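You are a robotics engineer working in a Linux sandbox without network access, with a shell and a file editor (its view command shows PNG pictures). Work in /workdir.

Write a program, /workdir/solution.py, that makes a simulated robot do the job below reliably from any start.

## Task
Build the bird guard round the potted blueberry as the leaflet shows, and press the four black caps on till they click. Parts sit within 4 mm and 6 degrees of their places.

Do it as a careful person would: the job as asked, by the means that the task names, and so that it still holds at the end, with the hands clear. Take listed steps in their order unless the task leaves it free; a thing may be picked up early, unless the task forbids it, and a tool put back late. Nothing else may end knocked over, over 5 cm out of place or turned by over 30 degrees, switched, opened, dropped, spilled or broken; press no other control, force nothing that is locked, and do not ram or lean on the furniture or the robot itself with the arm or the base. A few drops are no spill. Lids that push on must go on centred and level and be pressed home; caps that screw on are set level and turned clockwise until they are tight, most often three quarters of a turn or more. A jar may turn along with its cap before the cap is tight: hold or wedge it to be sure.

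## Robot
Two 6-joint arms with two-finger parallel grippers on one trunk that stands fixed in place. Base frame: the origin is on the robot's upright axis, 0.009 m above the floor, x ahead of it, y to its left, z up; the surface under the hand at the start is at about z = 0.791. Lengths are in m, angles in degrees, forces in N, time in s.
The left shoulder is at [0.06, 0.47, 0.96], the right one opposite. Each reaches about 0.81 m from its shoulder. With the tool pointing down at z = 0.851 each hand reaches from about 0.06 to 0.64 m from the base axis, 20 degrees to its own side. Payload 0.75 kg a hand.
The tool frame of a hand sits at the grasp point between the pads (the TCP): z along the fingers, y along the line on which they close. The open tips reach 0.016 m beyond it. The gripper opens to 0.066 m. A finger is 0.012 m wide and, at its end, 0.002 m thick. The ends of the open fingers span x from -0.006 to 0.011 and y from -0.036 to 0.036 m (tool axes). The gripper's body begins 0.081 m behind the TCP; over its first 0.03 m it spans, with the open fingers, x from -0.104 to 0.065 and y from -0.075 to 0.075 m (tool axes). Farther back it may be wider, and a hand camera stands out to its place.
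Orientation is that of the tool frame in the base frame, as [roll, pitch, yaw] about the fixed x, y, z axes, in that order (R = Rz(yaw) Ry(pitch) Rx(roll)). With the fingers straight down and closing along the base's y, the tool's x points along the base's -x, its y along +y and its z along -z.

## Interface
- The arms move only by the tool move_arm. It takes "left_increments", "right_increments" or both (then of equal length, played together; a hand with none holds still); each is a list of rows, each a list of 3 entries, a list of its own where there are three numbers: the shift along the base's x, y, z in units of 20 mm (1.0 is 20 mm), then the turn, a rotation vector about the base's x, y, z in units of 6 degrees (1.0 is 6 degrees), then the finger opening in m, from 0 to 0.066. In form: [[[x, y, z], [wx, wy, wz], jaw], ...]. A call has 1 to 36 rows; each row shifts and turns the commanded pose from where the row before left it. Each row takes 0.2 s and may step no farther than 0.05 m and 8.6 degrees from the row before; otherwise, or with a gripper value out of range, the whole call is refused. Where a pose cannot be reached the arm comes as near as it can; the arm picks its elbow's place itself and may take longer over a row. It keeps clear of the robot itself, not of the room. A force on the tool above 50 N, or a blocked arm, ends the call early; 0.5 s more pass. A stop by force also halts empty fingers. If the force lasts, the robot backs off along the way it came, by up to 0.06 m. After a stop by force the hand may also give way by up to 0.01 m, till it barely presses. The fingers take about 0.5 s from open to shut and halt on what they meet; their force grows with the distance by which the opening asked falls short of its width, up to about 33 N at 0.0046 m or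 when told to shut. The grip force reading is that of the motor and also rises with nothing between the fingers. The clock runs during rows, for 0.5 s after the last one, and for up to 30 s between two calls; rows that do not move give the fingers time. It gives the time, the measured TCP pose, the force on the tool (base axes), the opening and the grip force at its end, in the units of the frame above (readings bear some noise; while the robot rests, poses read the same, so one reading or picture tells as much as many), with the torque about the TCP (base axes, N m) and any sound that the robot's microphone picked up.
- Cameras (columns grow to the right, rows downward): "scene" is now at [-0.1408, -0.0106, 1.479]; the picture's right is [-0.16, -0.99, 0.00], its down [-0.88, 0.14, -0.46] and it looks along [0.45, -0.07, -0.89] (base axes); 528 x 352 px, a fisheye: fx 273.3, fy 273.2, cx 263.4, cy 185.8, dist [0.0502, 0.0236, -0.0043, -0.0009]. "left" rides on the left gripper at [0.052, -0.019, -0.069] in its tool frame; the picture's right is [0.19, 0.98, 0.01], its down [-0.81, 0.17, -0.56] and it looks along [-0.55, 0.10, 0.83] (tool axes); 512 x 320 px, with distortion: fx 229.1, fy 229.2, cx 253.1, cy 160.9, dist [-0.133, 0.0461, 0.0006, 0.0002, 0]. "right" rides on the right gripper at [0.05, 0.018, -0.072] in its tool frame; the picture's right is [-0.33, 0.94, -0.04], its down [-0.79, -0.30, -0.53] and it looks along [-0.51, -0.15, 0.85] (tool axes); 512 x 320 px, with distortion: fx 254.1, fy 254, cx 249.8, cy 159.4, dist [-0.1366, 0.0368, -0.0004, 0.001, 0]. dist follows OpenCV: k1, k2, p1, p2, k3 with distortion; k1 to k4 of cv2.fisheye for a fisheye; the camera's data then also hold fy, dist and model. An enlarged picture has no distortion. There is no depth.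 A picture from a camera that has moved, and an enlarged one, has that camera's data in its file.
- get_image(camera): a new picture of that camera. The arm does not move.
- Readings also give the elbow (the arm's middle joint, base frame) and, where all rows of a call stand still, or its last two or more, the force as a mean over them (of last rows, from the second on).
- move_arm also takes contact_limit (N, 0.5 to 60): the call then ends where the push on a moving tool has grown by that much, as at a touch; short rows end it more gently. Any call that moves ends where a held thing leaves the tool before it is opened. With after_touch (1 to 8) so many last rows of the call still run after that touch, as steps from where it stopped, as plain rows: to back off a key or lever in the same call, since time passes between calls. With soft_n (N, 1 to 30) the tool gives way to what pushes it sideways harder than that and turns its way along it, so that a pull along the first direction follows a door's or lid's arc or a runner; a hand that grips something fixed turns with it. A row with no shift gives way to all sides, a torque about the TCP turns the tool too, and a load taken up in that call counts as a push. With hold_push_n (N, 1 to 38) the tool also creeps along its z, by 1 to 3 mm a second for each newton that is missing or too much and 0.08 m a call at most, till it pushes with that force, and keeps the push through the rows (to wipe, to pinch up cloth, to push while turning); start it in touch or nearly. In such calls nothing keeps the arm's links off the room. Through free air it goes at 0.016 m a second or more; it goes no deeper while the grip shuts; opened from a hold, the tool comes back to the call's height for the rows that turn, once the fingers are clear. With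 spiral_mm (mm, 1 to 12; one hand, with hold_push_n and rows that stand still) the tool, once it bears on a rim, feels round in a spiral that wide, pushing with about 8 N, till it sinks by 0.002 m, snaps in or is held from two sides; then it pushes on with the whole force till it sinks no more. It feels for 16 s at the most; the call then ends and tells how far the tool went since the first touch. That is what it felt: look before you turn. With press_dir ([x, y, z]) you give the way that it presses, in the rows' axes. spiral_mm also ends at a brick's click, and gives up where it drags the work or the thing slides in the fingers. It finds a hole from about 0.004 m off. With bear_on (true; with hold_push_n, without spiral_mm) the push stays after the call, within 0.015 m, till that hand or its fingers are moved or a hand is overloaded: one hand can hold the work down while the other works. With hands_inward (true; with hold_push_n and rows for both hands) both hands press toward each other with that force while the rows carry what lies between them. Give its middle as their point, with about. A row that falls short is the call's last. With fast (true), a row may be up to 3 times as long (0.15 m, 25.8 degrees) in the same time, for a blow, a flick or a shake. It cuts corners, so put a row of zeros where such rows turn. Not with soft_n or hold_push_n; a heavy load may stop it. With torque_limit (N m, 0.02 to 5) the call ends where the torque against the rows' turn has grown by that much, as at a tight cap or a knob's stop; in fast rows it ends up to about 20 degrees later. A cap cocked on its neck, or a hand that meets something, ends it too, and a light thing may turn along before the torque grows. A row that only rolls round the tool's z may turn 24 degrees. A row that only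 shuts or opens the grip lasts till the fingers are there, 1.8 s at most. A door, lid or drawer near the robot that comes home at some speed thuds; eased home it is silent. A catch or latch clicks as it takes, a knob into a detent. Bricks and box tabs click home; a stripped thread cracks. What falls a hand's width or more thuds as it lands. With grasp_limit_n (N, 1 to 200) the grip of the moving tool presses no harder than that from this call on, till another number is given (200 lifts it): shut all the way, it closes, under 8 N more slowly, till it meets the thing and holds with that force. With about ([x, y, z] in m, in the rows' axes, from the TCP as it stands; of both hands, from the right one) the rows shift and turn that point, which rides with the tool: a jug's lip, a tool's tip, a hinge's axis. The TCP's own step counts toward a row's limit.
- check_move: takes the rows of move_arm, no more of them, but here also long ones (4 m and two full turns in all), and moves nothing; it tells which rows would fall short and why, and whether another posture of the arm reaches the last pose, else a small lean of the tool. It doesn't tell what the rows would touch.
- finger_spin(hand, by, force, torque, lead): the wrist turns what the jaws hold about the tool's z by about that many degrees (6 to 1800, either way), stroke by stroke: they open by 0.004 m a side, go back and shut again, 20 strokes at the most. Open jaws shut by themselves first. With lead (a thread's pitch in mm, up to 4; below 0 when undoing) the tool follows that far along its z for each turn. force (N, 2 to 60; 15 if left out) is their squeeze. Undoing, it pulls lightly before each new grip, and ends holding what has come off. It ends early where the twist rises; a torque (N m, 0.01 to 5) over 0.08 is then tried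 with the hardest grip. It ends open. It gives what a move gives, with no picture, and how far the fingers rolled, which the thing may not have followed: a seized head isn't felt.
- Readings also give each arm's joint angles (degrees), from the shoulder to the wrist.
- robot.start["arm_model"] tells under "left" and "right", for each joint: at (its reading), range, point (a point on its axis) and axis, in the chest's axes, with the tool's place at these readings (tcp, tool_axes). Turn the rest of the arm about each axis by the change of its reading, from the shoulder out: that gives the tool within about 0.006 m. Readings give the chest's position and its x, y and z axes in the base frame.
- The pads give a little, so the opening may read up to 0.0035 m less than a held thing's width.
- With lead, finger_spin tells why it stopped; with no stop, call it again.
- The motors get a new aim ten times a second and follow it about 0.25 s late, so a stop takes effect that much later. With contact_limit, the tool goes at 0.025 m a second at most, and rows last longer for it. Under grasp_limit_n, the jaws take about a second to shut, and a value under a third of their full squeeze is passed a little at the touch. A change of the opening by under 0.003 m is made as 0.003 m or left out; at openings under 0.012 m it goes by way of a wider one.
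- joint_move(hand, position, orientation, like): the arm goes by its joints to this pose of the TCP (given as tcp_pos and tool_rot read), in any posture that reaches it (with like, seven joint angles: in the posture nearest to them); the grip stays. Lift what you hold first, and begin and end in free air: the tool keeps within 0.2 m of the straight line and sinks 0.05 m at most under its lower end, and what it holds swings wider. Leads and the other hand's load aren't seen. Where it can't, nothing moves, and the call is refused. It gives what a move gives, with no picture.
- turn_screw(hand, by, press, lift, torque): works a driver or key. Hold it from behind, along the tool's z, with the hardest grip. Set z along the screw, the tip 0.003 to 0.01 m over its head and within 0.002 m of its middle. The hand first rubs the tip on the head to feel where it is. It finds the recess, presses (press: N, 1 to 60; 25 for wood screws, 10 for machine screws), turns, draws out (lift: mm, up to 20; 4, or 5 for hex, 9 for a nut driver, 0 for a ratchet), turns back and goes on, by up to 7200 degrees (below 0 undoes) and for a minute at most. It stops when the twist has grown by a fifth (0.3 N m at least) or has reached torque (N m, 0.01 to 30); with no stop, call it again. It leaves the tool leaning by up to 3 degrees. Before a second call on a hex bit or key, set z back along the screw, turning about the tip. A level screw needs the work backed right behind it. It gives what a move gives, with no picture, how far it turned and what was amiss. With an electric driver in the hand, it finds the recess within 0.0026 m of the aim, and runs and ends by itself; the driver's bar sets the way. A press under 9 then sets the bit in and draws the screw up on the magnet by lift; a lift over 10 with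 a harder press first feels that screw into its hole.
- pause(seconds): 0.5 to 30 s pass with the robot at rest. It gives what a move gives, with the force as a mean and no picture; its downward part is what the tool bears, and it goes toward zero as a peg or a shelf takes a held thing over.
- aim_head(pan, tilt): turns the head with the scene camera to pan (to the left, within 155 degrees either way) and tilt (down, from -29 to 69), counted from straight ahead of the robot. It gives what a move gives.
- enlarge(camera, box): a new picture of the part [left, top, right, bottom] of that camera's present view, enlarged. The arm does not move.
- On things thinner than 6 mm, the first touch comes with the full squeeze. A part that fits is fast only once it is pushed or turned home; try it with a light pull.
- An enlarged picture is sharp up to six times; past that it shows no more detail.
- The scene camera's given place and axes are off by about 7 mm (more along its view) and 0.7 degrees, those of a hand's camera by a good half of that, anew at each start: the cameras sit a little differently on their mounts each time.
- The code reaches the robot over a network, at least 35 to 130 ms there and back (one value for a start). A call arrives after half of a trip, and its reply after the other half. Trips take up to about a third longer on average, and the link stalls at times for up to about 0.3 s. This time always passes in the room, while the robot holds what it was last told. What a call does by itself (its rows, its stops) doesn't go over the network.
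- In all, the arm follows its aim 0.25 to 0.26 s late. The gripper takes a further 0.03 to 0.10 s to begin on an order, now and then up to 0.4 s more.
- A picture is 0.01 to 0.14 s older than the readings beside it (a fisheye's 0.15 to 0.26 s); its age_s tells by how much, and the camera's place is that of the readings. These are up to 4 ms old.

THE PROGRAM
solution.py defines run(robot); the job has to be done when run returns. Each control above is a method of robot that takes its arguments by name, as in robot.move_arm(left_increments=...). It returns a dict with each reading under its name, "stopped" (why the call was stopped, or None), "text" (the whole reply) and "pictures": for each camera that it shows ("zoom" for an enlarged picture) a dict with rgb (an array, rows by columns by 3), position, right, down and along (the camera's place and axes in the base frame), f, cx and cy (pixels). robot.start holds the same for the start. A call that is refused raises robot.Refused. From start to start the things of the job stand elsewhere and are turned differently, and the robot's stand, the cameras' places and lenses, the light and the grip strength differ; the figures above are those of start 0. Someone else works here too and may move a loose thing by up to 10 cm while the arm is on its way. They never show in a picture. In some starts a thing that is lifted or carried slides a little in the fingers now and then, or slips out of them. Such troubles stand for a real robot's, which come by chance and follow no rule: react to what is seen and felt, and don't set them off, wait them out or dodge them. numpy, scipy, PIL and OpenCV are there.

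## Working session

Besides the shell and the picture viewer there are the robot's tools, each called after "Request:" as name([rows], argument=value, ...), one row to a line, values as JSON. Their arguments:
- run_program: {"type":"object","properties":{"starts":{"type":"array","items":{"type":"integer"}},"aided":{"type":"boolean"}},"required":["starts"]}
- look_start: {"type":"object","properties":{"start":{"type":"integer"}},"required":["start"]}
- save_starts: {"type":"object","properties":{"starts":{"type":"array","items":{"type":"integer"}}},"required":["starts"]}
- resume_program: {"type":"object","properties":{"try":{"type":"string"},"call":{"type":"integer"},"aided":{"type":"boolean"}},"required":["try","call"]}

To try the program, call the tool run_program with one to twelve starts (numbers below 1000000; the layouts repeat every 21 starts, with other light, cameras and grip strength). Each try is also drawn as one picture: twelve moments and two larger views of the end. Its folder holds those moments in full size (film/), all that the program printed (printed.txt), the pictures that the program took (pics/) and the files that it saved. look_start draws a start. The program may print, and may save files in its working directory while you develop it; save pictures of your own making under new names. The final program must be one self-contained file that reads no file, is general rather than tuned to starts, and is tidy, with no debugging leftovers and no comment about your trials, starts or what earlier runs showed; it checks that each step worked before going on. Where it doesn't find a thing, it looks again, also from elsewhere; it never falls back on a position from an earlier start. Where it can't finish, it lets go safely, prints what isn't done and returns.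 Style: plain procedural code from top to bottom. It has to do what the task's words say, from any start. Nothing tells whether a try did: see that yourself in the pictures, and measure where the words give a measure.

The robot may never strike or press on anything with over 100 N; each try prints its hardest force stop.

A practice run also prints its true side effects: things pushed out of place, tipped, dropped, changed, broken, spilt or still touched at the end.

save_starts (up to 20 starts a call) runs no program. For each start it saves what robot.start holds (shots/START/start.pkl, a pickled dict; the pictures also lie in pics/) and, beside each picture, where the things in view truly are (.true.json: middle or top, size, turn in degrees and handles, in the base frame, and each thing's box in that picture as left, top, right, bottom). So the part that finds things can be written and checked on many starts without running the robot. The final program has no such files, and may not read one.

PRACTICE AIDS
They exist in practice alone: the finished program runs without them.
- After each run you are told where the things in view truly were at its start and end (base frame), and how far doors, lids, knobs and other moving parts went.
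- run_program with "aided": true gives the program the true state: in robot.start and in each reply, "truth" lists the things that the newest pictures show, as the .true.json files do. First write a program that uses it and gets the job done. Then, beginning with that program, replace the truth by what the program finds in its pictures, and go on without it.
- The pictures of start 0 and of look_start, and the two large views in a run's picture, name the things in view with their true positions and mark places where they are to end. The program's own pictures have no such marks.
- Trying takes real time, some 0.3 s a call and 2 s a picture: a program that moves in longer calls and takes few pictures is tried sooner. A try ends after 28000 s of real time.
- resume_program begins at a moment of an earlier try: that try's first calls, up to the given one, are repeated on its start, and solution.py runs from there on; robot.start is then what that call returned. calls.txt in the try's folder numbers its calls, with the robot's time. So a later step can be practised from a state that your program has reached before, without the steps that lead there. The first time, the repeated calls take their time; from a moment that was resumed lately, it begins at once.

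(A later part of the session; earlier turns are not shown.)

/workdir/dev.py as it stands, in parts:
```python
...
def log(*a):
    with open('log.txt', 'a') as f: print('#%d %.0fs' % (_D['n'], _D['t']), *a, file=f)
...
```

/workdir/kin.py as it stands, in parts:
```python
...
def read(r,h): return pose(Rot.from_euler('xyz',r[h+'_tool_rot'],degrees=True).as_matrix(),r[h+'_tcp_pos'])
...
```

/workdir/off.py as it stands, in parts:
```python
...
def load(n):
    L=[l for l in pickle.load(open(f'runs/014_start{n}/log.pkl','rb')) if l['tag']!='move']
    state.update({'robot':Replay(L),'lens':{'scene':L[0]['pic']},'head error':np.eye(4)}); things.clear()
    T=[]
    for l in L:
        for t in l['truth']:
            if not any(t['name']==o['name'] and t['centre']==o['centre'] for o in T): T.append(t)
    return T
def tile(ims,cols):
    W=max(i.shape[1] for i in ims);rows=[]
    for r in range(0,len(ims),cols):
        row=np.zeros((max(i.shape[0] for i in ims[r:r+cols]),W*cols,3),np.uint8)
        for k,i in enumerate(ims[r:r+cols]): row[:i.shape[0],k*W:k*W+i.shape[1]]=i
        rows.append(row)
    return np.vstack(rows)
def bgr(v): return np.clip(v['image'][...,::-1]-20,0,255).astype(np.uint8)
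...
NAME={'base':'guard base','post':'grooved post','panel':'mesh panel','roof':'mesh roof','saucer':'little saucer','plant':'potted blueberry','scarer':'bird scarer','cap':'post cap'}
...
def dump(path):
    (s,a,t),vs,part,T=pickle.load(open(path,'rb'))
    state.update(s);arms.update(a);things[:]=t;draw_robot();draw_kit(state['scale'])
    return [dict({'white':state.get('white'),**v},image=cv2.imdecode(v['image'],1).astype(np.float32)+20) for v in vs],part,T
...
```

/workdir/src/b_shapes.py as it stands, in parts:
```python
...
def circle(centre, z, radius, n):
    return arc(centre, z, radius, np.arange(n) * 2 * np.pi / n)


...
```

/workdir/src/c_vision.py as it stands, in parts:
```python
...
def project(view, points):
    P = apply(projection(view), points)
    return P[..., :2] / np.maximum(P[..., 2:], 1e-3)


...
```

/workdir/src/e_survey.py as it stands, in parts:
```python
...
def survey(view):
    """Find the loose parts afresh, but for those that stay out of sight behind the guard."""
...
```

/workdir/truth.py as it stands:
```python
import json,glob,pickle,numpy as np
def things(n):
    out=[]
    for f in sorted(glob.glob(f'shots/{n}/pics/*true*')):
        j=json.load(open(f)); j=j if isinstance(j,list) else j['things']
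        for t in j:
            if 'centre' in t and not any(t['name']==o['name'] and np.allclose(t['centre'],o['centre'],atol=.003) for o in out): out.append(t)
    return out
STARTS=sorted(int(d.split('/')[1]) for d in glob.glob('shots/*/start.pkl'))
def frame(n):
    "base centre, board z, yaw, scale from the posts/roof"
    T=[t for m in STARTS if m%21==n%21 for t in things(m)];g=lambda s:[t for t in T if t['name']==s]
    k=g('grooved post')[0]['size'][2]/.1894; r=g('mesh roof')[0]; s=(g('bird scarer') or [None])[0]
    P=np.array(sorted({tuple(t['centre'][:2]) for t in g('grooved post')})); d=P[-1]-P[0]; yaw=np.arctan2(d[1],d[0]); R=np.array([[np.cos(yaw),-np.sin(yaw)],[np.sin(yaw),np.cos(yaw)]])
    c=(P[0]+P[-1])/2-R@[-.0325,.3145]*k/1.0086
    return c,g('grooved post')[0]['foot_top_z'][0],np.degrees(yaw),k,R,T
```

```bash
cd /workdir && cat dev.py mk.sh && for f in t12.py t13.py t24.py t36.py t38.py lg.sh; do echo "## $f"; cat $f; done; ls; ls runs | tail -12
```

```text
# ================================================================ DEV ONLY
import pickle as _pk, time as _tm, traceback as _tb, os as _os
np.set_printoptions(precision=1, suppress=True, linewidth=200)
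_D = {'n': 0, 't': 0, 'truth': [], 'pic': 0, 'calls': [], 'w0': _tm.time()}
_NAME = {'base':'guard base','post':'grooved post','panel':'mesh panel','roof':'mesh roof','saucer':'little saucer','plant':'potted blueberry','scarer':'bird scarer','cap':'post cap'}
def log(*a):
    with open('log.txt', 'a') as f: print('#%d %.0fs' % (_D['n'], _D['t']), *a, file=f)
def md(d): return np.r_[d[:3] * 1000, np.degrees(d[3:])]
class _Robot:
    def __init__(s, r): s.r = r; s.start = r.start; s.Refused = r.Refused
    def __getattr__(s, name):
        def call(**k):
            rep = getattr(s.r, name)(**k); _D['n'] += 1; _D['t'] = rep.get('t', _D['t'])
            if rep.get('truth') and rep.get('pictures'):
                if _D.get('last') not in ('enlarge', 'get_image'): _D['truth'] = []
                _D['truth'] += rep['truth']
            _D['last'] = name
            if name == 'move_arm':
                _D['calls'].append((_D['n'], {h: arms[h].get('command') for h in arms}, {a: b for a, b in rep.items() if a not in ('pictures', 'truth')}))
                odd = [l for l in rep['text'].replace('. ', '\n').split('\n') if any(w in l.lower() for w in ('sound', 'click', 'thud', 'reach', 'micro', 'heard'))]
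                if rep['stopped'] or odd: log('!!', rep['stopped'], odd)
            return rep
        return call
def _overlay(v, ths, blk):
    im = (255 * (np.clip(v['image'][..., ::-1] - 20, 0, 255) / 255.) ** .75).astype(np.uint8).copy()
    for t in ths:
        p, n, i = draw_edges(v, t['pose'], outline(v, t['kind'], t['pose'], without(blk, t))); p, n = p[i], n[i]
        if not len(p): continue
        o, w = nearest_edges(v, p, n, 2)
        for a, oo, ww in zip(p, o, w): cv2.circle(im, tuple(np.round(a * 8).astype(int).tolist()), 7, (0, 255, 255) if ww > 0 and abs(oo) < 1 else (0, 0, 255), -1, cv2.LINE_AA, 3)
    return im
def _save(tag, views, ths, blk):
    if not views: return
    _os.makedirs('o', exist_ok=True)
    ims = [_overlay(v, ths, blk) for v in views]; H = max(i.shape[0] for i in ims)
    cv2.imwrite('o/%04d_%s.jpg' % (_D['n'], tag), np.hstack([np.pad(i, ((0, H - i.shape[0]), (0, 4), (0, 0))) for i in ims]), [1, 90])
def _world(): return ({k: v for k, v in state.items() if k not in ('robot', 'lens')}, arms, things)
def _dump(tag, views, part):
    _os.makedirs('o', exist_ok=True)
    vs = [dict({k: v[k] for k in ('camera', 'f', 'centre', 'eye', 'white') if k in v}, image=cv2.imencode('.jpg', np.clip(v['image'] - 19.5, 0, 255).astype(np.uint8), [1, 97])[1]) for v in views]
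    _pk.dump((_world(), vs, part, _D['truth']), open('o/%04d_%s.pkl' % (_D['n'], tag), 'wb'))
def _err(part):
    c = [u for u in _D['truth'] if u['name'] == _NAME[part['kind']] and 'centre' in u]
    if not c: return ''
    u = min(c, key=lambda u: np.linalg.norm(middle_of(part) - u['centre']))
    return 'err %s lean %.1f/%s' % (1000 * (middle_of(part) - u['centre']), lean(part['pose']), u.get('tilt'))
def ckpt(tag, *args):
    _os.makedirs('ck', exist_ok=True)
    _pk.dump((_world(), {c: dict(l, rgb=np.zeros(l['rgb'].shape[:2] + (0,))) for c, l in state['lens'].items()}, _D.get('step'), args), open('ck/%d.pkl' % _D['n'], 'wb')); log('CKPT', tag, 'wall %.0f cpu %.0f' % (_tm.time() - _D['w0'], _tm.process_time()))
def _wrap(name):
    def deco(g):
        f = globals()[name]; globals()[name] = lambda *a, **k: g(f, *a, **k)
    return deco
@_wrap('best_match')
def _(f, *a, **k):
    r = f(*a, **k); _D['score'] = r[1]; return r
@_wrap('match')
def _(f, part, views, *a):
    P = part['pose']; _D['views'] = views; _dump(part['kind'], views, part)
    try: return f(part, views, *a)
    finally:
        log('match', part['kind'], ''.join(v['camera'][0] for v in views), '%.2f' % _D['score'], md(between(P, part['pose'])), '' if _D.get('meas') else _err(part))
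        _save(part['kind'], views, [part], blockers())
@_wrap('measure')
def _(f, part, seat):
    B = things[0]['pose']; _D['meas'] = 1
    try: r = f(part, seat)
    finally: _D['meas'] = 0
    log('  to seat', md(r), 'base', md(between(B, things[0]['pose']))[[0, 1, 2, 5]], _err(part)); _save(part['kind'], _D['views'], guard() + [part], blockers()); return r
@_wrap('plan')
def _(f, *a):
    p = f(*a); log('plan', p['hand'], p['way'], '%.1f' % p['cost'], 'grip', p['grip'][:3, 3] * 1000, 't%.0f' % (180 - lean(p['grip'])), [inverse(p['hand'], P @ p['grip']).round().astype(int).tolist() for P in p['poses']]); return p
@_wrap('take')
def _(f, hand, part, grip):
    r = f(hand, part, grip); log('took', hand, part['kind'], r, 'width %.1f' % (arms[hand]['width'] * 1000), state['reply'][hand + '_gripper_force'], md(between(grip, arms[hand]['grip'])) if r else ''); return r
@_wrap('persevere')
def _(f, *a):
    _D['step'] = len(guard()) - 1; ckpt('step %d %s' % (_D['step'], a[1:2])); return f(*a)
@_wrap('sits')
def _(f, part, seat):
    n = _D['n']; r = f(part, seat)
    if _D['n'] > n and not r: log('NOT SEATED', part['kind'])
    return r
@_wrap('match_held')
def _(f, *a):
    r = f(*a); _D['score'] = r[1]; return r
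@_wrap('match_loose')
def _(f, *a):
    r = f(*a); _D['score'] = r[1]; return r
@_wrap('seat_part')
def _(f, *a):
    ckpt('seat_part', *a); return f(*a)
@_wrap('survey')
def _(f, view):
    r = f(view); log('survey', *['%s%d' % (t['kind'][:2], 100 * t.get('score', 0)) for t in things if t['kind'] != 'board' and not t.get('fitted')]); _save('survey', [view], things, things); _dump('survey', [view], None); return r
@_wrap('solve_calibration')
def _(f, s):
    r = f(s); _pk.dump((s, _world()), open('cal.pkl', 'wb'))
    res = np.array([md(between(r[0], forward(h, q + reading_error(h, q)) @ arms[h]['mount'] @ shift(*(r[1] - 1) * T[:3, 3]) @ T)) for h, q, T in s])
    log('calibration n', len(s), 'k %.4f' % (r[1] * state['scale'] * 1000), 'rms*10', res.std(0) * 10, r[0][:3, 3] * 1000, *[arms[h]['offsets'] for h in SIDE]); return r
@_wrap('advance')
def _(f, *a):
    try: return f(*a)
    except Setback as e:
        log('SETBACK', e, [fr.name for fr in _tb.extract_tb(e.__traceback__) if fr.name not in ('_', '<lambda>')][1:]); _D['bad'] = _D.get('bad', 0) + 1
        if _D['bad'] > _D.get('patience', 5): raise RuntimeError('too many')
        raise
@_wrap('bear_down')
def _(f, hand, point):
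    ckpt('bear_down', hand, point); _D['press'] = tool_pose(hand), hand
    try: return f(hand, point)
    finally: _D['press'] = None
@_wrap('send')
def _(f, hand, *a, **k):
    try: return f(hand, *a, **k)
    finally:
        if _D.get('press'): log('  press', md(between(_D['press'][0], tool_pose(hand))), state['reply'][hand + '_wrist_force'], state['clicks'])
def restore(robot, path):
    (s, a, t), lens, _D['step'], args = _pk.load(open(path, 'rb'))
    state.update(s, robot=robot, lens=lens); arms.update(a); things[:] = t; draw_robot(); draw_kit(state['scale']); _D['n'] = int(path.split('/')[-1][:-4])
    return args
def steps(first=0, last=99):
    for i, (kind, seat) in enumerate(seats()):
        if first <= i <= last:
            state['seat'] = seat; persevere(advance, kind, seat)
    leave_off(); ckpt('end')
_run = run
def run(robot):
    try: experiment(_Robot(robot))
    except Exception as e:
        log(_tb.format_exc()); print('FAILED', repr(e))
    _pk.dump(_D['calls'], open('calls.pkl', 'wb'))
#!/bin/bash
# mk.sh            -> final program;  mk.sh dev < experiment -> with harness
cd /workdir; python3 - <<'PY'
import glob
open('solution.py','w').write('\n\n\n'.join(open(f).read().strip('\n') for f in sorted(glob.glob('src/[a-z]_*.py')))+'\n')
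PY
if [ "$1" = dev ]; then cat dev.py >> solution.py; cat >> solution.py; fi
python3 -m py_compile solution.py && wc -l solution.py
## t12.py
exec(open('off.py').read())
fake_arms()
for n in map(int,sys.argv[1:]):
    world(n);t0=time.time();B=things[0]['pose'];P=best_stand();d=between(B,P)
    print('==',n,B[:3,3],'yaw %.0f'%heading(B[:3,0]),'move',d[:2]*1000,'%.0f'%np.degrees(d[5]),'%.1fs'%(time.time()-t0))
    things[0]['pose']=P;s=''
    for kind,seat in seats():
        parts=loose(kind);t0=time.time();s+=(' | ' if s.count(kind) else '\n '+kind+' ') if kind in COUNT or kind in('roof',) else ' '+kind+' '
        if not parts: continue
        parts=parts[:1]
        for hop in range(4):
            try: p=plan(parts,P@seat)
            except Setback as e: s+='FAIL';break
            part,h=p['part'],p['hand'];parts=[part]
            s+='%s%s%.1f(%s>%s) '%(h[0].upper(),p['way'][0],p['cost'],gs(p['poses'][0]@p['grip']) if len(p['poses'])>1 else '',gs(p['poses'][-1]@p['grip'])) if '-v' in os.environ.get('V','') else '%s%s%.1f '%(h[0].upper(),p['way'][0],p['cost'])
            arms[h]['held']=None;part['pose']=p['poses'][-1]
            if p['way']=='seat':
                if kind=='panel': s+='d%d'%round((p['poses'][-1][2,3]-(P@seat)[2,3])*1000)
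                if kind=='post': s+='z%d'%round(p['grip'][2,3]*1000)
                s+='t%.0f'%(180-lean(p['grip']));break
            if p['way']=='hand over': arms[OTHER[h]].update(held=part,grip=p['next grip'])
        for a in arms.values(): a['held']=None
        parts[0].update(pose=P@seat,fitted=True)
        if time.time()-t0>3: s+=' %.0fs'%(time.time()-t0)
    print(s)
## t13.py
exec(open('off.py').read())
fake_arms()
for n in map(int,sys.argv[1:]):
    try: world(n)
    except Exception as e: print(n,'no',repr(e)[:50]);continue
    T=frame(n)[5]
    far=[p for p in loose('cap') if min(np.linalg.norm((middle_of(p)-shoulder(h))[:2]) for h in SIDE)>.64]
    if not far: continue
    P=best_stand();things[0]['pose']=P
    for kind,seat in seats():
        if kind not in('cap','scarer') and loose(kind): loose(kind)[0].update(pose=P@seat,fitted=True)
    for part in far:
        p=middle_of(part);u=min((t for t in T if t['name']=='post cap'),key=lambda t:np.linalg.norm(p-t['centre']));s='';t0=time.time()
        for st in LYING[::2]:
            part['pose']=shift(p[0],p[1],floor_height(p))@st
            c=min(cheapest(h,part,grips('cap'),[(twins('cap',part['pose']),.035,0)])[0] for h in SIDE)
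            s+='-' if c==np.inf else str(min(9,int(c)))
        print(n,p.round(3),'d%.3f'%min(np.linalg.norm((p-shoulder(h))[:2]) for h in SIDE),(apply(inv(state['board']['pose']),p)/state['scale']).round()[:2],u['tilt'],s,'%.0fs'%(time.time()-t0),flush=True)
## t24.py
"cap finding in surveys"
exec(open('off.py').read())
ims=[]
for d in sorted(glob.glob('runs/%s_start*'%sys.argv[1])):
    F=sorted(glob.glob(d+'/o/*survey.pkl'))
    for f in F[:1]+F[1:][-1:]:
        (v,),_,T=dump(f);things[:]=without(things,*loose('cap'));t0=time.time();COUNT['cap']=7;SURE['cap']=.4;find_caps(v,[]);s=''
        C=[u for u in T if u['name']=='post cap' and u['centre'][2]<.9];got=set()
        for t in loose('cap'):
            u=min(C,key=lambda u:np.linalg.norm(middle_of(t)-u['centre']),default=None);ok=u and np.linalg.norm(middle_of(t)-u['centre'])<.016
            if ok: got.add(tuple(u['centre']))
            bad=not ok or abs(lean(t['pose'])-u['tilt'])>12
            s+=' %d%s'%(100*t['score'],'X' if not ok else 't' if bad else '')
            if bad and t['score']>.55 or not bad and t['score']<.7: ims.append(label(crop(v,t),'%s %d%s'%(d[14:],100*t['score'],'X'*int(bad))))
        print(f[14:-11],s,'missed',[c for c in {tuple(u['centre']) for u in C} if not any(np.allclose(c,g,atol=.003) for g in got)],'%.0fs'%(time.time()-t0))
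cv2.imwrite('v/a.jpg',tile(ims,10))
## t36.py
"why is a cap not to be had"
exec(open('off.py').read())
def why(part):
    G,C=grips('cap');poses=twins('cap',part['pose']);points,obst=cloud(without(things,part)),barrier(surroundings(part));R=[]
    for h in SIDE:
        tools=poses@G[:,None];sound=(tools[...,Z,Z]<.1)&(np.abs(tools[...,Z,Y])<.4);e=np.full(sound.shape,np.inf);e[sound]=effort(h,'cap',tools[sound],.035)
        print(h,np.isfinite(e).sum())
        for g,s in zip(*np.nonzero(np.isfinite(e))):
            m=gripper_things(h,tools[g,s],jaw_gap('cap',G[g]));f,p=clearance(m[:2],points,obst),clearance(m[2:],points,obst)
            R.append((min(f-.0005,p-.003),f,p,h,e[g,s]+C[g],gs(tools[g,s]),'y%.0f'%heading((inv(state['board']['pose'])@tools[g,s])[:3,1]),crowding(h,'cap',poses[s],G[g],.035,points,obst) if min(f,p)>0 else -1))
    R.sort(reverse=True);print(sum(0<=r[-1]<99 for r in R))
    for r in R[:5]: print(np.array(r[1:3])*1000,*r[3:])
if __name__=='__main__':
    ck('019',23,631);why(loose('cap')[0])
## t38.py
exec(open('off.py').read())
def detail(h,part,grip,stop):
    kind=part['kind'];points,obst=cloud(without(things,part)),barrier(surroundings(part));poses,lifts,extra=stop;lifts=np.broadcast_to(lifts,len(poses))
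    r=reach_costs(h,part,grip,poses,lifts,relief(0))
    for P,l,c in zip(poses,lifts,r):
        T=P@grip;Q=inverse(h,np.array([T,shift(z=l)@T,drawn_back(kind,T)]))
        if Q[0,2]<15: continue
        m=arm_things(h,Q[0],jaw_gap(kind,grip))
        print('  %.1f'%c,Q.round().astype(int).tolist(),np.array([clearance(m[:2],points,obst),clearance(m[2:3],points,obst),gap(cloud(m[3:]),obst)])*1000,'%.1f'%crowding(h,kind,P,grip,l,points,obst))
if __name__=='__main__':
  for n,c in((1,287),(7,329)):
    vs,part,T=dump('runs/020_start%d/o/%04d_panel.pkl'%(n,c));match(part,vs);seat=things[0]['pose']@state['seat']
    print(n,things[0]['pose'][:3,3],heading(things[0]['pose'][:3,0]));detail('left',part,arms['left']['grip'],seat_stop('panel',seat))
    for h in SIDE: print(h,cheapest(h,part,square_grips('panel'),[seat_stop('panel',seat)])[0],cheapest(h,part,grips('panel'),[seat_stop('panel',seat)])[0])
    p=plan([part],seat);print(p['way'],p['cost'])
    if 'next grip' in p: print(p['next grip'][:3,3]*1000,gs(p['next grip']));detail('right',part,p['next grip'],seat_stop('panel',seat))
## lg.sh
#!/bin/bash
# lg.sh run start [pattern]
grep -v -e '^  File' -e '^    ' -e '^$' -e Traceback -e '^During' runs/$1_start$2/log.txt | grep -E "${3:-.}" | sed -E 's/^#([0-9]+) [0-9]+s/\1/; s/ +/ /g; s/\[ /[/g; s/ \]/]/g; s/\. / /g; s/\.\]/]/g; s/, /,/g; s/-0([] ])/0\1/g' | cut -c1-${W:-150}
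__pycache__
cal4.pkl
calx4.pkl
caps_019.pkl
cl.py
dev.py
devlib.py
ed.py
exp1.py
exp2.py
exp3.py
exp4.py
exp5.py
exp6.py
exp7.py
gb.py
kin.py
lay.py
lg.sh
mk.sh
mont.py
mot0.py
off.py
old
pics
rg.sh
runs
scarer_views.pkl
shots
solution.py
src
start0
t1.py
t10.py
t11.py
t12.py
t13.py
t14.py
t15.py
t16.py
t17.py
t18.py
t19.py
t2.py
t20.py
t21.py
t22.py
t23.py
t24.py
t25.py
t26.py
t27.py
t28.py
t29.py
t3.py
t30.py
t31.py
t32.py
t33.py
t34.py
t35.py
t36.py
t37.py
t38.py
t4.py
t5.py
t6.py
t7.py
t8.py
t9.py
tr.py
truth.py
v
vis.py
019_start5
019_start9
020_start0
020_start1
020_start13
020_start14
020_start18
020_start2
020_start31
020_start4
020_start6
020_start7
```

```bash
cd /workdir && for n in 1 7; do echo == $n; W=170 ./lg.sh 020 $n 'plan|Setback|take' | tail -16; done
```

```text
== 1
169 plan left hand over 2.6 grip [0 0 78.4] t55 [[55,-2,152,-96,45,143],[48,13,92,54,43,-73]]
180 plan left hand over 2.3 grip [0.2 0 78.2] t56 [[60,18,84,46,35,-58]]
190 plan right seat 0.4 grip [-0.8 -0.6 161.7] t55 [[51,40,62,-53,48,72]]
220 plan left seat 0.4 grip [0 0 162] t45 [[0,15,98,49,70,-105],[49,35,65,35,47,-53]]
229 plan left seat 0.1 grip [0.6 0.1 164.7] t45 [[49,35,64,35,48,-53]]
250 plan left seat 0.3 grip [0 0 104.5] t45 [[1,9,120,55,60,-118],[63,25,94,-53,55,98]]
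261 plan left seat 0.4 grip [1.1 0 106.5] t45 [[63,25,94,-53,55,98]]
276 plan left seat 2.6 grip [0 -41.3 145.3] t65 [[4,34,83,71,71,-114],[25,37,63,66,59,-86]]
287 plan left hand over 5.7 grip [-0.1 -40.4 146.6] t65 [[31,-1,115,75,54,-102]]
298 SETBACK no hand can take the panel to its place ['plan']
306 SETBACK no hand can take the panel to its place ['plan']
313 SETBACK no hand can take the panel to its place ['plan']
320 SETBACK no hand can take the panel to its place ['plan']
326 SETBACK no hand can take the panel to its place ['plan']
332 SETBACK no hand can take the panel to its place ['plan']
<run_path>.Setback: no hand can take the panel to its place
== 7
152 plan left hand over 3.0 grip [0 0 77.7] t55 [[45,-5,155,-114,37,146],[47,13,92,54,43,-73]]
162 plan left hand over 2.3 grip [-0.2 0.1 79.3] t56 [[60,18,84,46,35,-58]]
174 plan right seat 0.3 grip [-0.2 0.3 160.7] t55 [[51,37,67,-56,52,81]]
193 plan left seat 0.3 grip [0 0 77.7] t55 [[35,4,142,-117,32,144],[71,51,58,-60,62,94]]
202 plan left seat 0.2 grip [-0.1 -0.7 75.8] t55 [[71,51,58,-60,62,95]]
290 plan left seat 0.3 grip [0 0 103.6] t45 [[0,25,94,49,71,-113],[61,25,94,-54,49,92]]
302 plan left seat 0.4 grip [0.7 -0.2 105.1] t45 [[61,25,94,-54,48,91]]
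319 plan left hand over 5.7 grip [0 -42.1 142.6] t85 [[3,47,72,86,87,-119],[48,20,100,114,47,-127]]
329 plan left hand over 5.6 grip [0.2 -42.5 145.4] t85 [[48,19,100,113,47,-127]]
339 SETBACK no hand can take the panel to its place ['plan']
347 SETBACK no hand can take the panel to its place ['plan']
354 SETBACK no hand can take the panel to its place ['plan']
361 SETBACK no hand can take the panel to its place ['plan']
368 SETBACK no hand can take the panel to its place ['plan']
374 SETBACK no hand can take the panel to its place ['plan']
<run_path>.Setback: no hand can take the panel to its place
```

```bash
cd /workdir && timeout 300 python3 t38.py; nproc
```

```text
1 [0.48 0.02 0.81] 4.89303533428686
  inf [[25, 39, 66, 70, 57, -92], [25, 45, 20, 54, 77, -54], [23, 35, 65, 67, 60, -88]] [-3.33 -4.21 30.  ] inf
  inf [[25, 39, 65, 69, 58, -91], [25, 45, 20, 54, 77, -54], [23, 35, 64, 66, 61, -87]] [-3.1   4.71 30.  ] inf
  inf [[25, 38, 64, 68, 58, -89], [25, 45, 20, 54, 77, -54], [23, 35, 63, 65, 62, -85]] [ 4.02 11.83 30.  ] inf
  inf [[25, 38, 63, 67, 59, -87], [25, 45, 20, 54, 77, -54], [23, 34, 61, 65, 62, -83]] [ 5.71 20.   30.  ] inf
  inf [[25, 37, 62, 66, 60, -86], [25, 45, 20, 54, 77, -54], [23, 34, 60, 64, 63, -81]] [ 6.72 20.   30.  ] 0.0
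left 2.6836312238221964 2.6836312238221964
right inf inf
hand over 5.657104111368808
[  0.     2.12 146.35] t45 h-90
7 [ 0.48 -0.    0.81] -2.5687279919268073
  inf [[25, 52, 56, 92, 68, -107], [25, 51, 23, 78, 70, -71], [23, 48, 58, 90, 69, -105]] [-2.99 12.1  26.89] inf
  inf [[25, 51, 55, 91, 67, -106], [25, 51, 23, 78, 70, -71], [23, 47, 57, 90, 69, -103]] [-2.99 12.65 30.  ] inf
  inf [[25, 50, 55, 91, 67, -105], [25, 51, 23, 78, 70, -71], [23, 46, 56, 89, 69, -102]] [-2.99 13.34 30.  ] inf
  inf [[25, 50, 54, 90, 67, -103], [25, 51, 23, 78, 70, -71], [23, 46, 55, 89, 69, -100]] [ 4.54 14.02 30.  ] inf
  inf [[25, 49, 53, 90, 67, -102], [25, 51, 23, 78, 70, -71], [23, 45, 54, 88, 69, -98]] [ 4.81 14.4  30.  ] inf
left inf inf
right inf 4.902979147023973
hand over 5.6016839620134045
[  0.     0.3  145.54] t25 h-90
2
```

```bash
cd /workdir && cat src/b_shapes.py
```

```text
# ---------------------------------------------------------------- shapes (drawn in mm)

BASE_TOP, BASE_FLOOR, PITCH = 31, 5, 70
POST_SHOULDER, POST_TOP, POST_HALF = 168, 188.5, 11.1
PANEL_HALF, PANEL_TOP = 64, 140.3
SAUCER_FLOOR, ROOF_PLATE, ROOF_BOSS = 3.5, 5, 31.5
BOARD_THICK = 12
HOLDERS = {'post': [(-100 + 70.3 * i, 312) for i in range(4)],  # fixed to the board, from its middle
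           'panel': [(-30.6 + 48.6 * i, 195.8) for i in range(4)],
           'scarer': [(71, -118.5)]}


def line(a, b, step=5):
    """Edge samples, each a point and a direction."""
    a, b = np.array(a, float), np.array(b, float)
    n = max(1, round(np.linalg.norm(b - a) / step))
    return np.hstack([a + (b - a) * (np.arange(n)[:, None] + 0.5) / n, np.tile(unit(b - a), (n, 1))])


def rectangle(x, y, z, half_x, half_y, step=5):
    P = [(x + i * half_x, y + j * half_y, z) for i, j in ((1, 1), (-1, 1), (-1, -1), (1, -1))]
    return np.vstack([line(P[i - 1], P[i], step) for i in range(4)])


def square(centre, z, half, step=5):
    return rectangle(centre, centre, z, half, half, step)


def arc(centre, z, radius, angles):
    c, s = np.cos(angles), np.sin(angles)
    return np.c_[centre + radius * c, centre + radius * s, z + 0 * c, -s, c, 0 * c]


def circle(centre, z, radius, n):
    return arc(centre, z, radius, np.arange(n) * 2 * np.pi / n)


def fourfold(*edges):
    pairs = np.vstack(edges).reshape(-1, 3)
    return np.vstack([apply(turn(Z, a), pairs).reshape(-1, 6) for a in (0, 90, 180, 270)])


def block(xs, ys, zs):
    return np.transpose(grid(xs, ys, zs)).astype(float)


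def lathe(profile, angles=range(0, 360, 30)):
    return np.vstack([apply(turn(Z, a), [(r, 0, z) for r, z in profile]) for a in angles])


def skin(hull, step):
    """Points all over a convex hull's surface, about a step apart."""
    points = []
    for corners in hull.points[hull.simplices]:
        n = int(2 * np.ptp(corners, axis=0).max() / step) + 1
        i, j = np.triu_indices(n + 1)
        points.append(np.c_[i, j - i, n - j] @ corners / n)
    points = np.vstack(points)
    points = points[np.argsort(-np.linalg.norm(points - hull.points.mean(0), axis=1))]
    first = np.unique(np.floor((points - hull.points.mean(0)) / step), axis=0, return_index=True)[1]
    return points[first]


def shape(scale, solids, edges=(), profiles=(), step=10):
    """Convex solids given by their corners, sharp edges, and profiles of surfaces that are round about z."""
    hulls = [ConvexHull(np.asarray(corners) * scale) for corners in solids]
    points = np.vstack([skin(h, step * scale) for h in hulls])
    middle = (points.min(0) + points.max(0)) / 2
    return {'planes': [np.unique(h.equations.round(6), axis=0) for h in hulls],
            'corners': [h.points for h in hulls],
            'skin': points, 'middle': middle, 'radius': np.linalg.norm(points - middle, axis=1).max(),
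            'edges': np.vstack([np.zeros((0, 6)), *edges]) * [scale, scale, scale, 1, 1, 1],
            'profiles': [np.array(p) * scale for p in profiles]}


def draw_kit(scale):
    """The kit's shapes, with scale metres to a drawn millimetre."""
    state['scale'] = scale
    shapes['base'] = shape(
        scale, [apply(turn(Z, a), block((54.2, 89.7), (-89.7, 89.7), (0, BASE_TOP))) for a in (0, 90, 180, 270)]
        + [block((-55, 55), (-55, 55), (0, BASE_FLOOR))],
        [square(0, 0, 89.7, 7), square(0, BASE_TOP, 89.7), square(0, BASE_TOP, 54.2), square(0, BASE_FLOOR, 54.2, 7),
         fourfold(square(PITCH, BASE_TOP, 11.4, 3)), circle(0, 10, 39.7, 36)], step=18)

    h, top = POST_HALF, POST_SHOULDER
    pin = [(4.2, top), (4.2, 185), (2.3, POST_TOP)]
    shapes['post'] = shape(
        scale, [block((-h, h), (-h, h), (0, top)), lathe(pin, range(0, 360, 45))],
        [fourfold(line((h, h, 0), (h, h, top), 7), line((h, 2.7, 0), (h, 2.7, top - 4), 12),
                  line((2.7, h, 0), (2.7, h, top - 4), 12), square((h + 4.4) / 2, top, (h - 4.4) / 2, 2.3),
                  square((h + 2.7) / 2, 0, (h - 2.7) / 2, 2)), circle(0, POST_TOP, 2.3, 8)], [pin])
    shapes['pin'] = shape(scale, [lathe(pin, range(0, 360, 45))], [circle(0, POST_TOP, 2.3, 8)], [pin])

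    w, top = PANEL_HALF, PANEL_TOP
    bars = [((w, 0), (w, top), 5), ((-w, 0), (-w, top), 5), ((-w, top), (w, top), 4), ((-w, 0), (w, 0), 6),
            ((w - 8.4, 10), (w - 8.4, top - 10), 9), ((8.4 - w, 10), (8.4 - w, top - 10), 9),
            ((9 - w, top - 9.2), (w - 9, top - 9.2), 8), ((9 - w, 9.2), (w - 9, 9.2), 9)]
    shapes['panel'] = shape(scale, [block((-1.9, 1.9), (-w, w), (0, top))],
                            [line((x, *a), (x, *b), step) for x in (-1.9, 1.9) for a, b, step in bars], step=12)

    boss = [(10.2, ROOF_PLATE), (10.2, ROOF_BOSS)]
    shapes['roof'] = shape(
        scale, [block((-84.2, 84.2), (-84.2, 84.2), (0, ROOF_PLATE)), lathe(boss)],
        [square(0, 0, 84.2, 7), square(0, ROOF_PLATE, 84.2, 6), circle(0, ROOF_BOSS, 10.2, 20),
         circle(0, ROOF_BOSS, 5.4, 14), fourfold(circle(PITCH, ROOF_PLATE, 5.9, 12), square(30, ROOF_PLATE, 21.5, 9))],
        [boss], step=14)

    wall = [(29.5, 0), (34, 17.8), (32.9, 17.8), (27.6, SAUCER_FLOOR)]
    shapes['saucer'] = shape(
        scale, [lathe(wall, (a, a + 24)) for a in range(0, 360, 24)] + [lathe([(29.5, 0), (29.5, SAUCER_FLOOR)])],
        [circle(0, 0, 29.5, 40), circle(0, 17.8, 34, 60), circle(0, 17.8, 32.2, 30), circle(0, 4.4, 27, 30)])

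    body, collar = [(20.3, 0), (25.2, 47.7)], [(26.9, 47.7), (26.9, 56)]
    crown = [(14, 98), (31, 112), (31, 136), (14, 150)]
    shapes['plant'] = shape(
        scale, [lathe(body), lathe(collar), lathe(crown, range(0, 360, 45)), block((-3, 3), (-3, 3), (56, 100))],
        [circle(0, 0, 20.3, 40), circle(0, 56, 26.9, 48), circle(0, 56, 24.9, 30)], [body, collar])

    stem, kite = [(2.9, 0), (2.9, 73)], [(4, -0.8, 0), (21.8, -13.9, 0), (26.4, 0.2, 0), (18.3, 10.3, 0)]
    vanes = [apply(shift(z=66.6) @ turn(Z, a) @ turn(X, 29), kite) for a in range(46, 360, 60)]
    shapes['scarer'] = shape(
        scale, [lathe(stem)] + [np.vstack([vane, vane - [0, 0, 0.8]]) for vane in vanes],
        [circle(0, 0, 2.9, 12)] + [line(vane[i - 1], vane[i], 3.5) for vane in vanes for i in range(4)], [stem], step=7)

    neck = [(10.1, 0), (10.1, 17)]
    knob = [(10.1, 17), (12.8, 21), (11.4, 25.4), (8.4, 28.9), (4.6, 31.2), (0.5, 32)]
    shapes['cap'] = shape(scale, [lathe(neck), lathe(knob)], [circle(0, 0, 10.1, 28)], [neck, knob], step=6)

    solids = [block((-150, 150), (-333, 333), (-BOARD_THICK, 0))]
    edges = [rectangle(0, 0, z, 149.6, 331.8, 8) for z in (0, -BOARD_THICK)]
    for kind, half_x, half_y, top in (('post', 18.3, 18.3, 20.6), ('panel', 8, 53, 18), ('scarer', 10, 10, 20.6)):
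        for x, y in HOLDERS[kind]:
            solids.append(block((x - half_x, x + half_x), (y - half_y, y + half_y), (0, top)))
            edges += [rectangle(x, y, top, half_x, half_y)] * (kind == 'post')
    shapes['board'] = shape(scale, solids, edges, step=60)

    # Seen from the board: the bench, and the room kept for the leaflet and for what stands behind and beside it.
    leaflet = np.vstack([block((162, 600), (-430, 82), [-12]), block((205, 600), (-430, 82), [270])])
    shapes['bench'] = shape(scale, [block((-230, 900), (-900, 900), (-200, -BOARD_THICK)), leaflet,
                                    block((280, 900), (-900, 900), (-12, 400)), block((-190, 900), (445, 900), (-12, 65)),
                                    block((-190, 900), (540, 900), (-12, 325)),
                                    block((-190, 900), (-900, -425), (-12, 325))], step=300)


def draw_robot():
    shapes['finger'] = shape(0.001, [np.vstack([block((-3, 11), (0, 2.5), [16]), block((-27, 30), (0, 28), [-50]),
                                                block((-22, 22), (0, 30), [-62])])], step=8)
    shapes['forearm'] = shape(0.001, [block((0, 315), (-30, 30), (-26, 26))], step=26)
    for hand in SIDE:
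        cube = apply(arms[hand]['mount'], block((-9, 9), (-9, 9), (-22, -4)) / 1000) * 1000
        shapes[hand] = shape(0.001, [block((-20, 20), (-75, 75), (-104, -64)), cube,
                                     block((-108, -60), (-22, 22), (-135, -88)),
                                     block((-62, -20), (-18, 18), (-133, -86)),
                                     block((-28, 28), (-32, 32), (-215, -104))], step=16)
    shapes['stand'] = shape(0.001, [block((-300, 190), (-600, 600), (500, 850)),
                                    block((-300, -40), (-100, 100), (850, 1600))], step=300)
```

```bash
cd /workdir && python3 - <<'EOF'
import pickle
s=pickle.load(open('shots/4/start.pkl','rb'))
print([j['range'] for j in s['arm_model']['left']['joints']] if 'joints' in s['arm_model']['left'] else s['arm_model']['left'])
EOF
grep -n "strain(" src/*.py | cut -c1-170; for n in 13 14 4; do echo == $n; W=170 ./lg.sh 020 $n 'plan|SETB|took|survey|CKPT step' | tail -14; done
```

```text
{'at': [3.12, -4.35, 0.0, 83.43, -0.12, 101.77, 3.02], 'range': [[-175.0, 175.0], [-104.0, 70.0], [0.0, 0.0], [2.0, 178.0], [-175.0, 175.0], [-105.0, 126.0], [-175.0, 175.0]], 'point': [[0.06, 0.47, -0.048], [0.06, 0.47, 0.0], [0.06, 0.47, 0.0], [0.0966, 0.468, 0.3037], [0.2927, 0.4573, 0.3415], [0.3907, 0.452, 0.3605], [0.3892, 0.4523, 0.2557]], 'axis': [[0.0, 0.0, -1.0], [0.0543, 0.9985, 0.0], [0.0, 0.0, 0.0], [0.0543, 0.9985, 0.0], [-0.9805, 0.0534, -0.1894], [0.0539, 0.9985, 0.0021], [0.0147, -0.0029, 0.9999]], 'slides': [False, False, False, False, False, False, False], 'tcp': [0.3879, 0.4526, 0.1607], 'tool_axes': [[-0.9999, 0.0005, 0.0139], [0.0005, 1.0, 0.0029], [-0.0139, 0.0029, -0.9999]]}
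src/a_geometry.py:138:def strain(q):
src/d_motion.py:200:        return gap(cloud(moving), obstacles) if np.abs(level - q).max() < 8 or strain(level) < 0.9 else -1
src/d_motion.py:218:            if strain(way[-1]) == np.inf or not clear(*way[-2:]):
src/d_motion.py:262:    return postures[strain(postures) < 0.5]
src/f_plan.py:84:    return strain(q).max(0) + (np.abs(np.diff(q, axis=0)).max((0, -1)) / 40) ** 4
src/f_plan.py:221:        taking = np.where(sound, strain(inverse(taker, tools)), np.inf)
== 13
603 survey sc74 ca75
603 SETBACK no hand can take the cap to its place ['plan']
609 survey sc74 ca75
609 plan left put down 6.6 grip [4 -3.1 32.4] t15 [[27,66,42,51,31,-43],[56,43,69,10,57,-129]]
612 took left cap False width 40.9 0.0 
612 SETBACK no hand can take the cap to its place ['plan']
619 survey sc74 ca75
619 plan left put down 6.5 grip [4 -3.1 32.4] t15 [[27,66,42,52,31,-44],[56,43,69,10,57,-129]]
622 took left cap False width 40.9 0.0 
622 SETBACK no hand can take the cap to its place ['plan']
629 survey sc74 ca74
629 plan left put down 6.6 grip [4 -3.1 32.4] t15 [[27,66,42,52,31,-44],[56,43,69,10,57,-129]]
632 took left cap False width 40.9 0.0 
632 SETBACK no hand can take the cap to its place ['plan']
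== 14
610 CKPT step 14 ('cap',) wall 1275 cpu 108
618 survey sc71 ca84
618 plan left put down 3.0 grip [-10.8 0 20.9] t115 [[28,59,43,3,40,29],[39,32,91,38,42,-76]]
631 SETBACK the left hand missed the cap ['take']
638 survey sc72 ca80
638 SETBACK no hand can take the cap to its place ['plan']
644 survey sc73 ca80
644 SETBACK no hand can take the cap to its place ['plan']
650 survey sc72 ca81
650 SETBACK no hand can take the cap to its place ['plan']
656 survey sc72 ca81
656 SETBACK no hand can take the cap to its place ['plan']
662 survey sc73 ca80
662 SETBACK no hand can take the cap to its place ['plan']
== 4
452 survey sc73
486 SETBACK no loose cap is to be found ['candidates']
494 survey sc72
500 survey sc72
533 SETBACK no loose cap is to be found ['candidates']
541 survey sc73
547 survey sc73
580 SETBACK no loose cap is to be found ['candidates']
588 survey sc73
594 survey sc73
628 SETBACK no loose cap is to be found ['candidates']
636 survey sc73
642 survey sc72
675 SETBACK no loose cap is to be found ['candidates']
```

```bash
cd /workdir && cat ed.py; ls runs/020_start14/o | tail -22 | tr '\n' ' '; ls runs/020_start13/o | tail -12 | tr '\n' ' '; python3 - <<'EOF'
exec(open('off.py').read())
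ims=[]
for n,c in ((13,609),(14,618),(4,452)):
    (v,),_,T=dump('runs/020_start%d/o/%04d_survey.pkl'%(n,c))
    print(v['image'].shape)
    im=(255*(bgr(v)/255.)**(1/1.3)).astype(np.uint8)
    p=project(v,np.array([[.72,.45,.81],[.35,.45,.81],[.72,-.15,.81],[.35,-.15,.81],[.85,0,.81]]))
    a=np.clip(p.min(0).astype(int),0,None);b=p.max(0).astype(int)
    for u in T:
        if u['name']=='post cap' and u['centre'][2]<.9: cv2.circle(im,tuple(project(v,np.array(u['centre'])).astype(int).tolist()),26,(0,255,255),1)
    ims.append(im[a[1]:b[1],a[0]:b[0]])
cv2.imwrite('v/a.jpg',tile(ims[:2],1));cv2.imwrite('v/b.jpg',ims[2])
EOF
```

```text
import glob
def rep(a,b,n=1):
    hits=[f for f in sorted(glob.glob('/workdir/src/*.py'))+['/workdir/dev.py'] if a in open(f).read()]
    assert len(hits)==1 and open(hits[0]).read().count(a)==n,(a[:60],hits)
    s=open(hits[0]).read();open(hits[0],'w').write(s.replace(a,b))
def fn(name,text):
    "replace a top-level function"
    import re
    for f in sorted(glob.glob('/workdir/src/*.py')):
        s=open(f).read();m=re.search(r'^def %s\(.*?(?=\n\n\n|\Z)'%name,s,re.S|re.M)
        if m:
            t=text.strip('\n');open(f,'w').write((s[:m.start()]+t+s[m.end():] if t else s[:m.start()]+s[m.end()+3:]).rstrip('\n')+'\n');return
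    raise KeyError(name)
0569_cap.jpg 0569_cap.pkl 0579_cap.jpg 0579_cap.pkl 0593_cap.jpg 0593_cap.pkl 0603_cap.jpg 0603_cap.pkl 0618_survey.jpg 0618_survey.pkl 0621_cap.jpg 0621_cap.pkl 0638_survey.jpg 0638_survey.pkl 0644_survey.jpg 0644_survey.pkl 0650_survey.jpg 0650_survey.pkl 0656_survey.jpg 0656_survey.pkl 0662_survey.jpg 0662_survey.pkl 0609_survey.jpg 0609_survey.pkl 0612_cap.jpg 0612_cap.pkl 0619_survey.jpg 0619_survey.pkl 0622_cap.jpg 0622_cap.pkl 0629_survey.jpg 0629_survey.pkl 0632_cap.jpg 0632_cap.pkl (940, 1540, 3)
(940, 1540, 3)
(940, 1540, 3)
```

View /workdir/v/a.jpg

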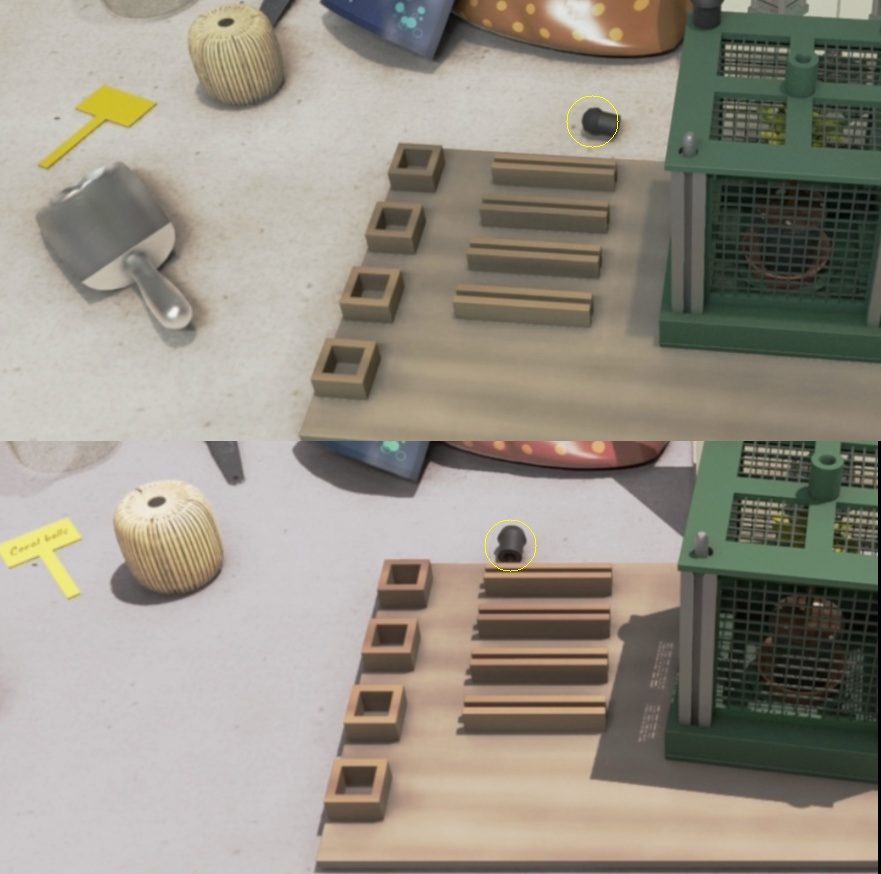

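View /workdir/v/b.jpg

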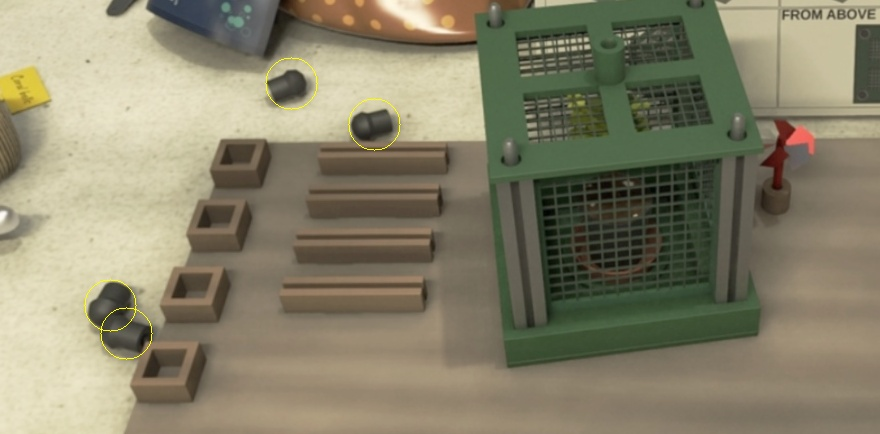

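```bash
cd /workdir && grep -n "white" src/*.py | cut -c1-160; cat > t39.py <<'EOF'
exec(open('off.py').read())
for d in sorted(glob.glob('runs/019_start*')+glob.glob('runs/020_start*')):
    F=sorted(glob.glob(d+'/o/*survey.pkl'))
    if not F: continue
    (v,),_,T=dump(F[0]);L=np.log(cv2.blur(v['image'],(5,5))/v['white']);s=''
    for kind,off in (('cap',0),('post',.04),('plant',-.05)):
        P=np.array([np.add(u['centre'],[0,0,off]) for u in T if u['name']==NAME[kind]])
        if not len(P): continue
        p=project(v,P).astype(int);c=L[np.clip(p[:,1],0,939),np.clip(p[:,0],0,1539)];c=np.unique(np.c_[c.mean(1),c[:,0]-c[:,1],c[:,2]-c[:,1]].round(2),axis=0)
        s+=' %s %s'%(kind,c[0] if kind!='post' else np.median(c,0))
    print(d[5:],v['white'].round(),s)
EOF
python3 t39.py
```

```text
src/c_vision.py:62:    whole['white'] = np.float32(np.percentile(whole['image'][300:800:4, ::4], 80, axis=(0, 1)))
src/e_survey.py:13:    """From 0 to 1, how well each pixel has that colour, with the bench taken as white."""
src/e_survey.py:15:    r, g, b = cv2.split(np.log(image / view['white']))
src/g_skills.py:188:                view['white'] = whole['white'] * np.median(ratios, axis=(0, 1))
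019_start12 [227. 222. 208.]  cap [-1.05 -0.01  0.01] post [-1.    0.02 -0.  ] plant [-1.63  0.02  0.04]
019_start15 [263. 256. 247.]  cap [-1.18 -0.03  0.01] post [-0.76  0.01 -0.01] plant [-1.69 -0.01 -0.04]
019_start16 [238. 220. 210.]  cap [-1.01 -0.02 -0.01] post [-0.64  0.   -0.01] plant [-1.38  0.12 -0.16]
019_start21 [224. 210. 205.]  cap [-1.19 -0.05  0.03] post [-0.78 -0.02  0.03] plant [-1.32 -0.07  0.02]
019_start23 [243. 243. 245.]  cap [-1.31 -0.   -0.01] post [-0.94  0.   -0.02] plant [-1.55  0.03 -0.05]
019_start25 [210. 211. 193.]  cap [-1.37 -0.08 -0.07] post [-0.58  0.   -0.01] plant [-1.25  0.   -0.01]
019_start3 [271. 271. 266.]  cap [-1.56  0.   -0.03] post [-0.94  0.03 -0.02] plant [-1.59  0.02 -0.04]
019_start5 [271. 257. 241.]  cap [-1.12 -0.01  0.02] post [-0.69  0.05 -0.01] plant [-1.53  0.02  0.06]
019_start9 [195. 200. 204.]  cap [-1.06 -0.04  0.02] post [-0.77 -0.02  0.  ] plant [-1.35  0.01 -0.01]
020_start0 [243. 232. 250.]  cap [-1.32 -0.05 -0.  ] post [-0.99 -0.03 -0.02] plant [-1.5  -0.04 -0.07]
020_start1 [244. 246. 218.]  cap [-1.1   0.03  0.02] post [-0.59  0.06 -0.  ] plant [-1.35  0.06  0.03]
020_start13 [202. 198. 185.]  cap [-1.42 -0.06 -0.01] post [-1.11  0.    0.02] plant [-1.43 -0.04  0.03]
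020_start14 [209. 200. 202.]  cap [-1.48 -0.08 -0.14] post [-0.88  0.02 -0.04] plant [-1.46  0.   -0.03]
020_start18 [254. 242. 229.]  cap [-1.31 -0.05  0.06] post [-1.47 -0.03  0.04] plant [-1.38 -0.05  0.02]
020_start2 [197. 182. 172.]  cap [-1.18 -0.02  0.01] post [-0.87 -0.03  0.01] plant [-1.24 -0.02 -0.02]
020_start31 [220. 200. 177.]  cap [-1.35 -0.3  -0.11] post [-0.64 -0.04  0.06] plant [-1.44  0.09 -0.08]
020_start4 [211. 202. 160.]  cap [-0.99 -0.32 -0.09] post [-0.68 -0.01  0.11] plant [-1.19  0.    0.14]
020_start6 [217. 206. 176.]  cap [-1.67 -0.01  0.05] post [-0.77 -0.01  0.08] plant [-1.37  0.21 -0.02]
020_start7 [235. 231. 213.]  cap [-1.28 -0.18 -0.06] post [-1.05 -0.03  0.05] plant [-1.65  0.12 -0.06]
```

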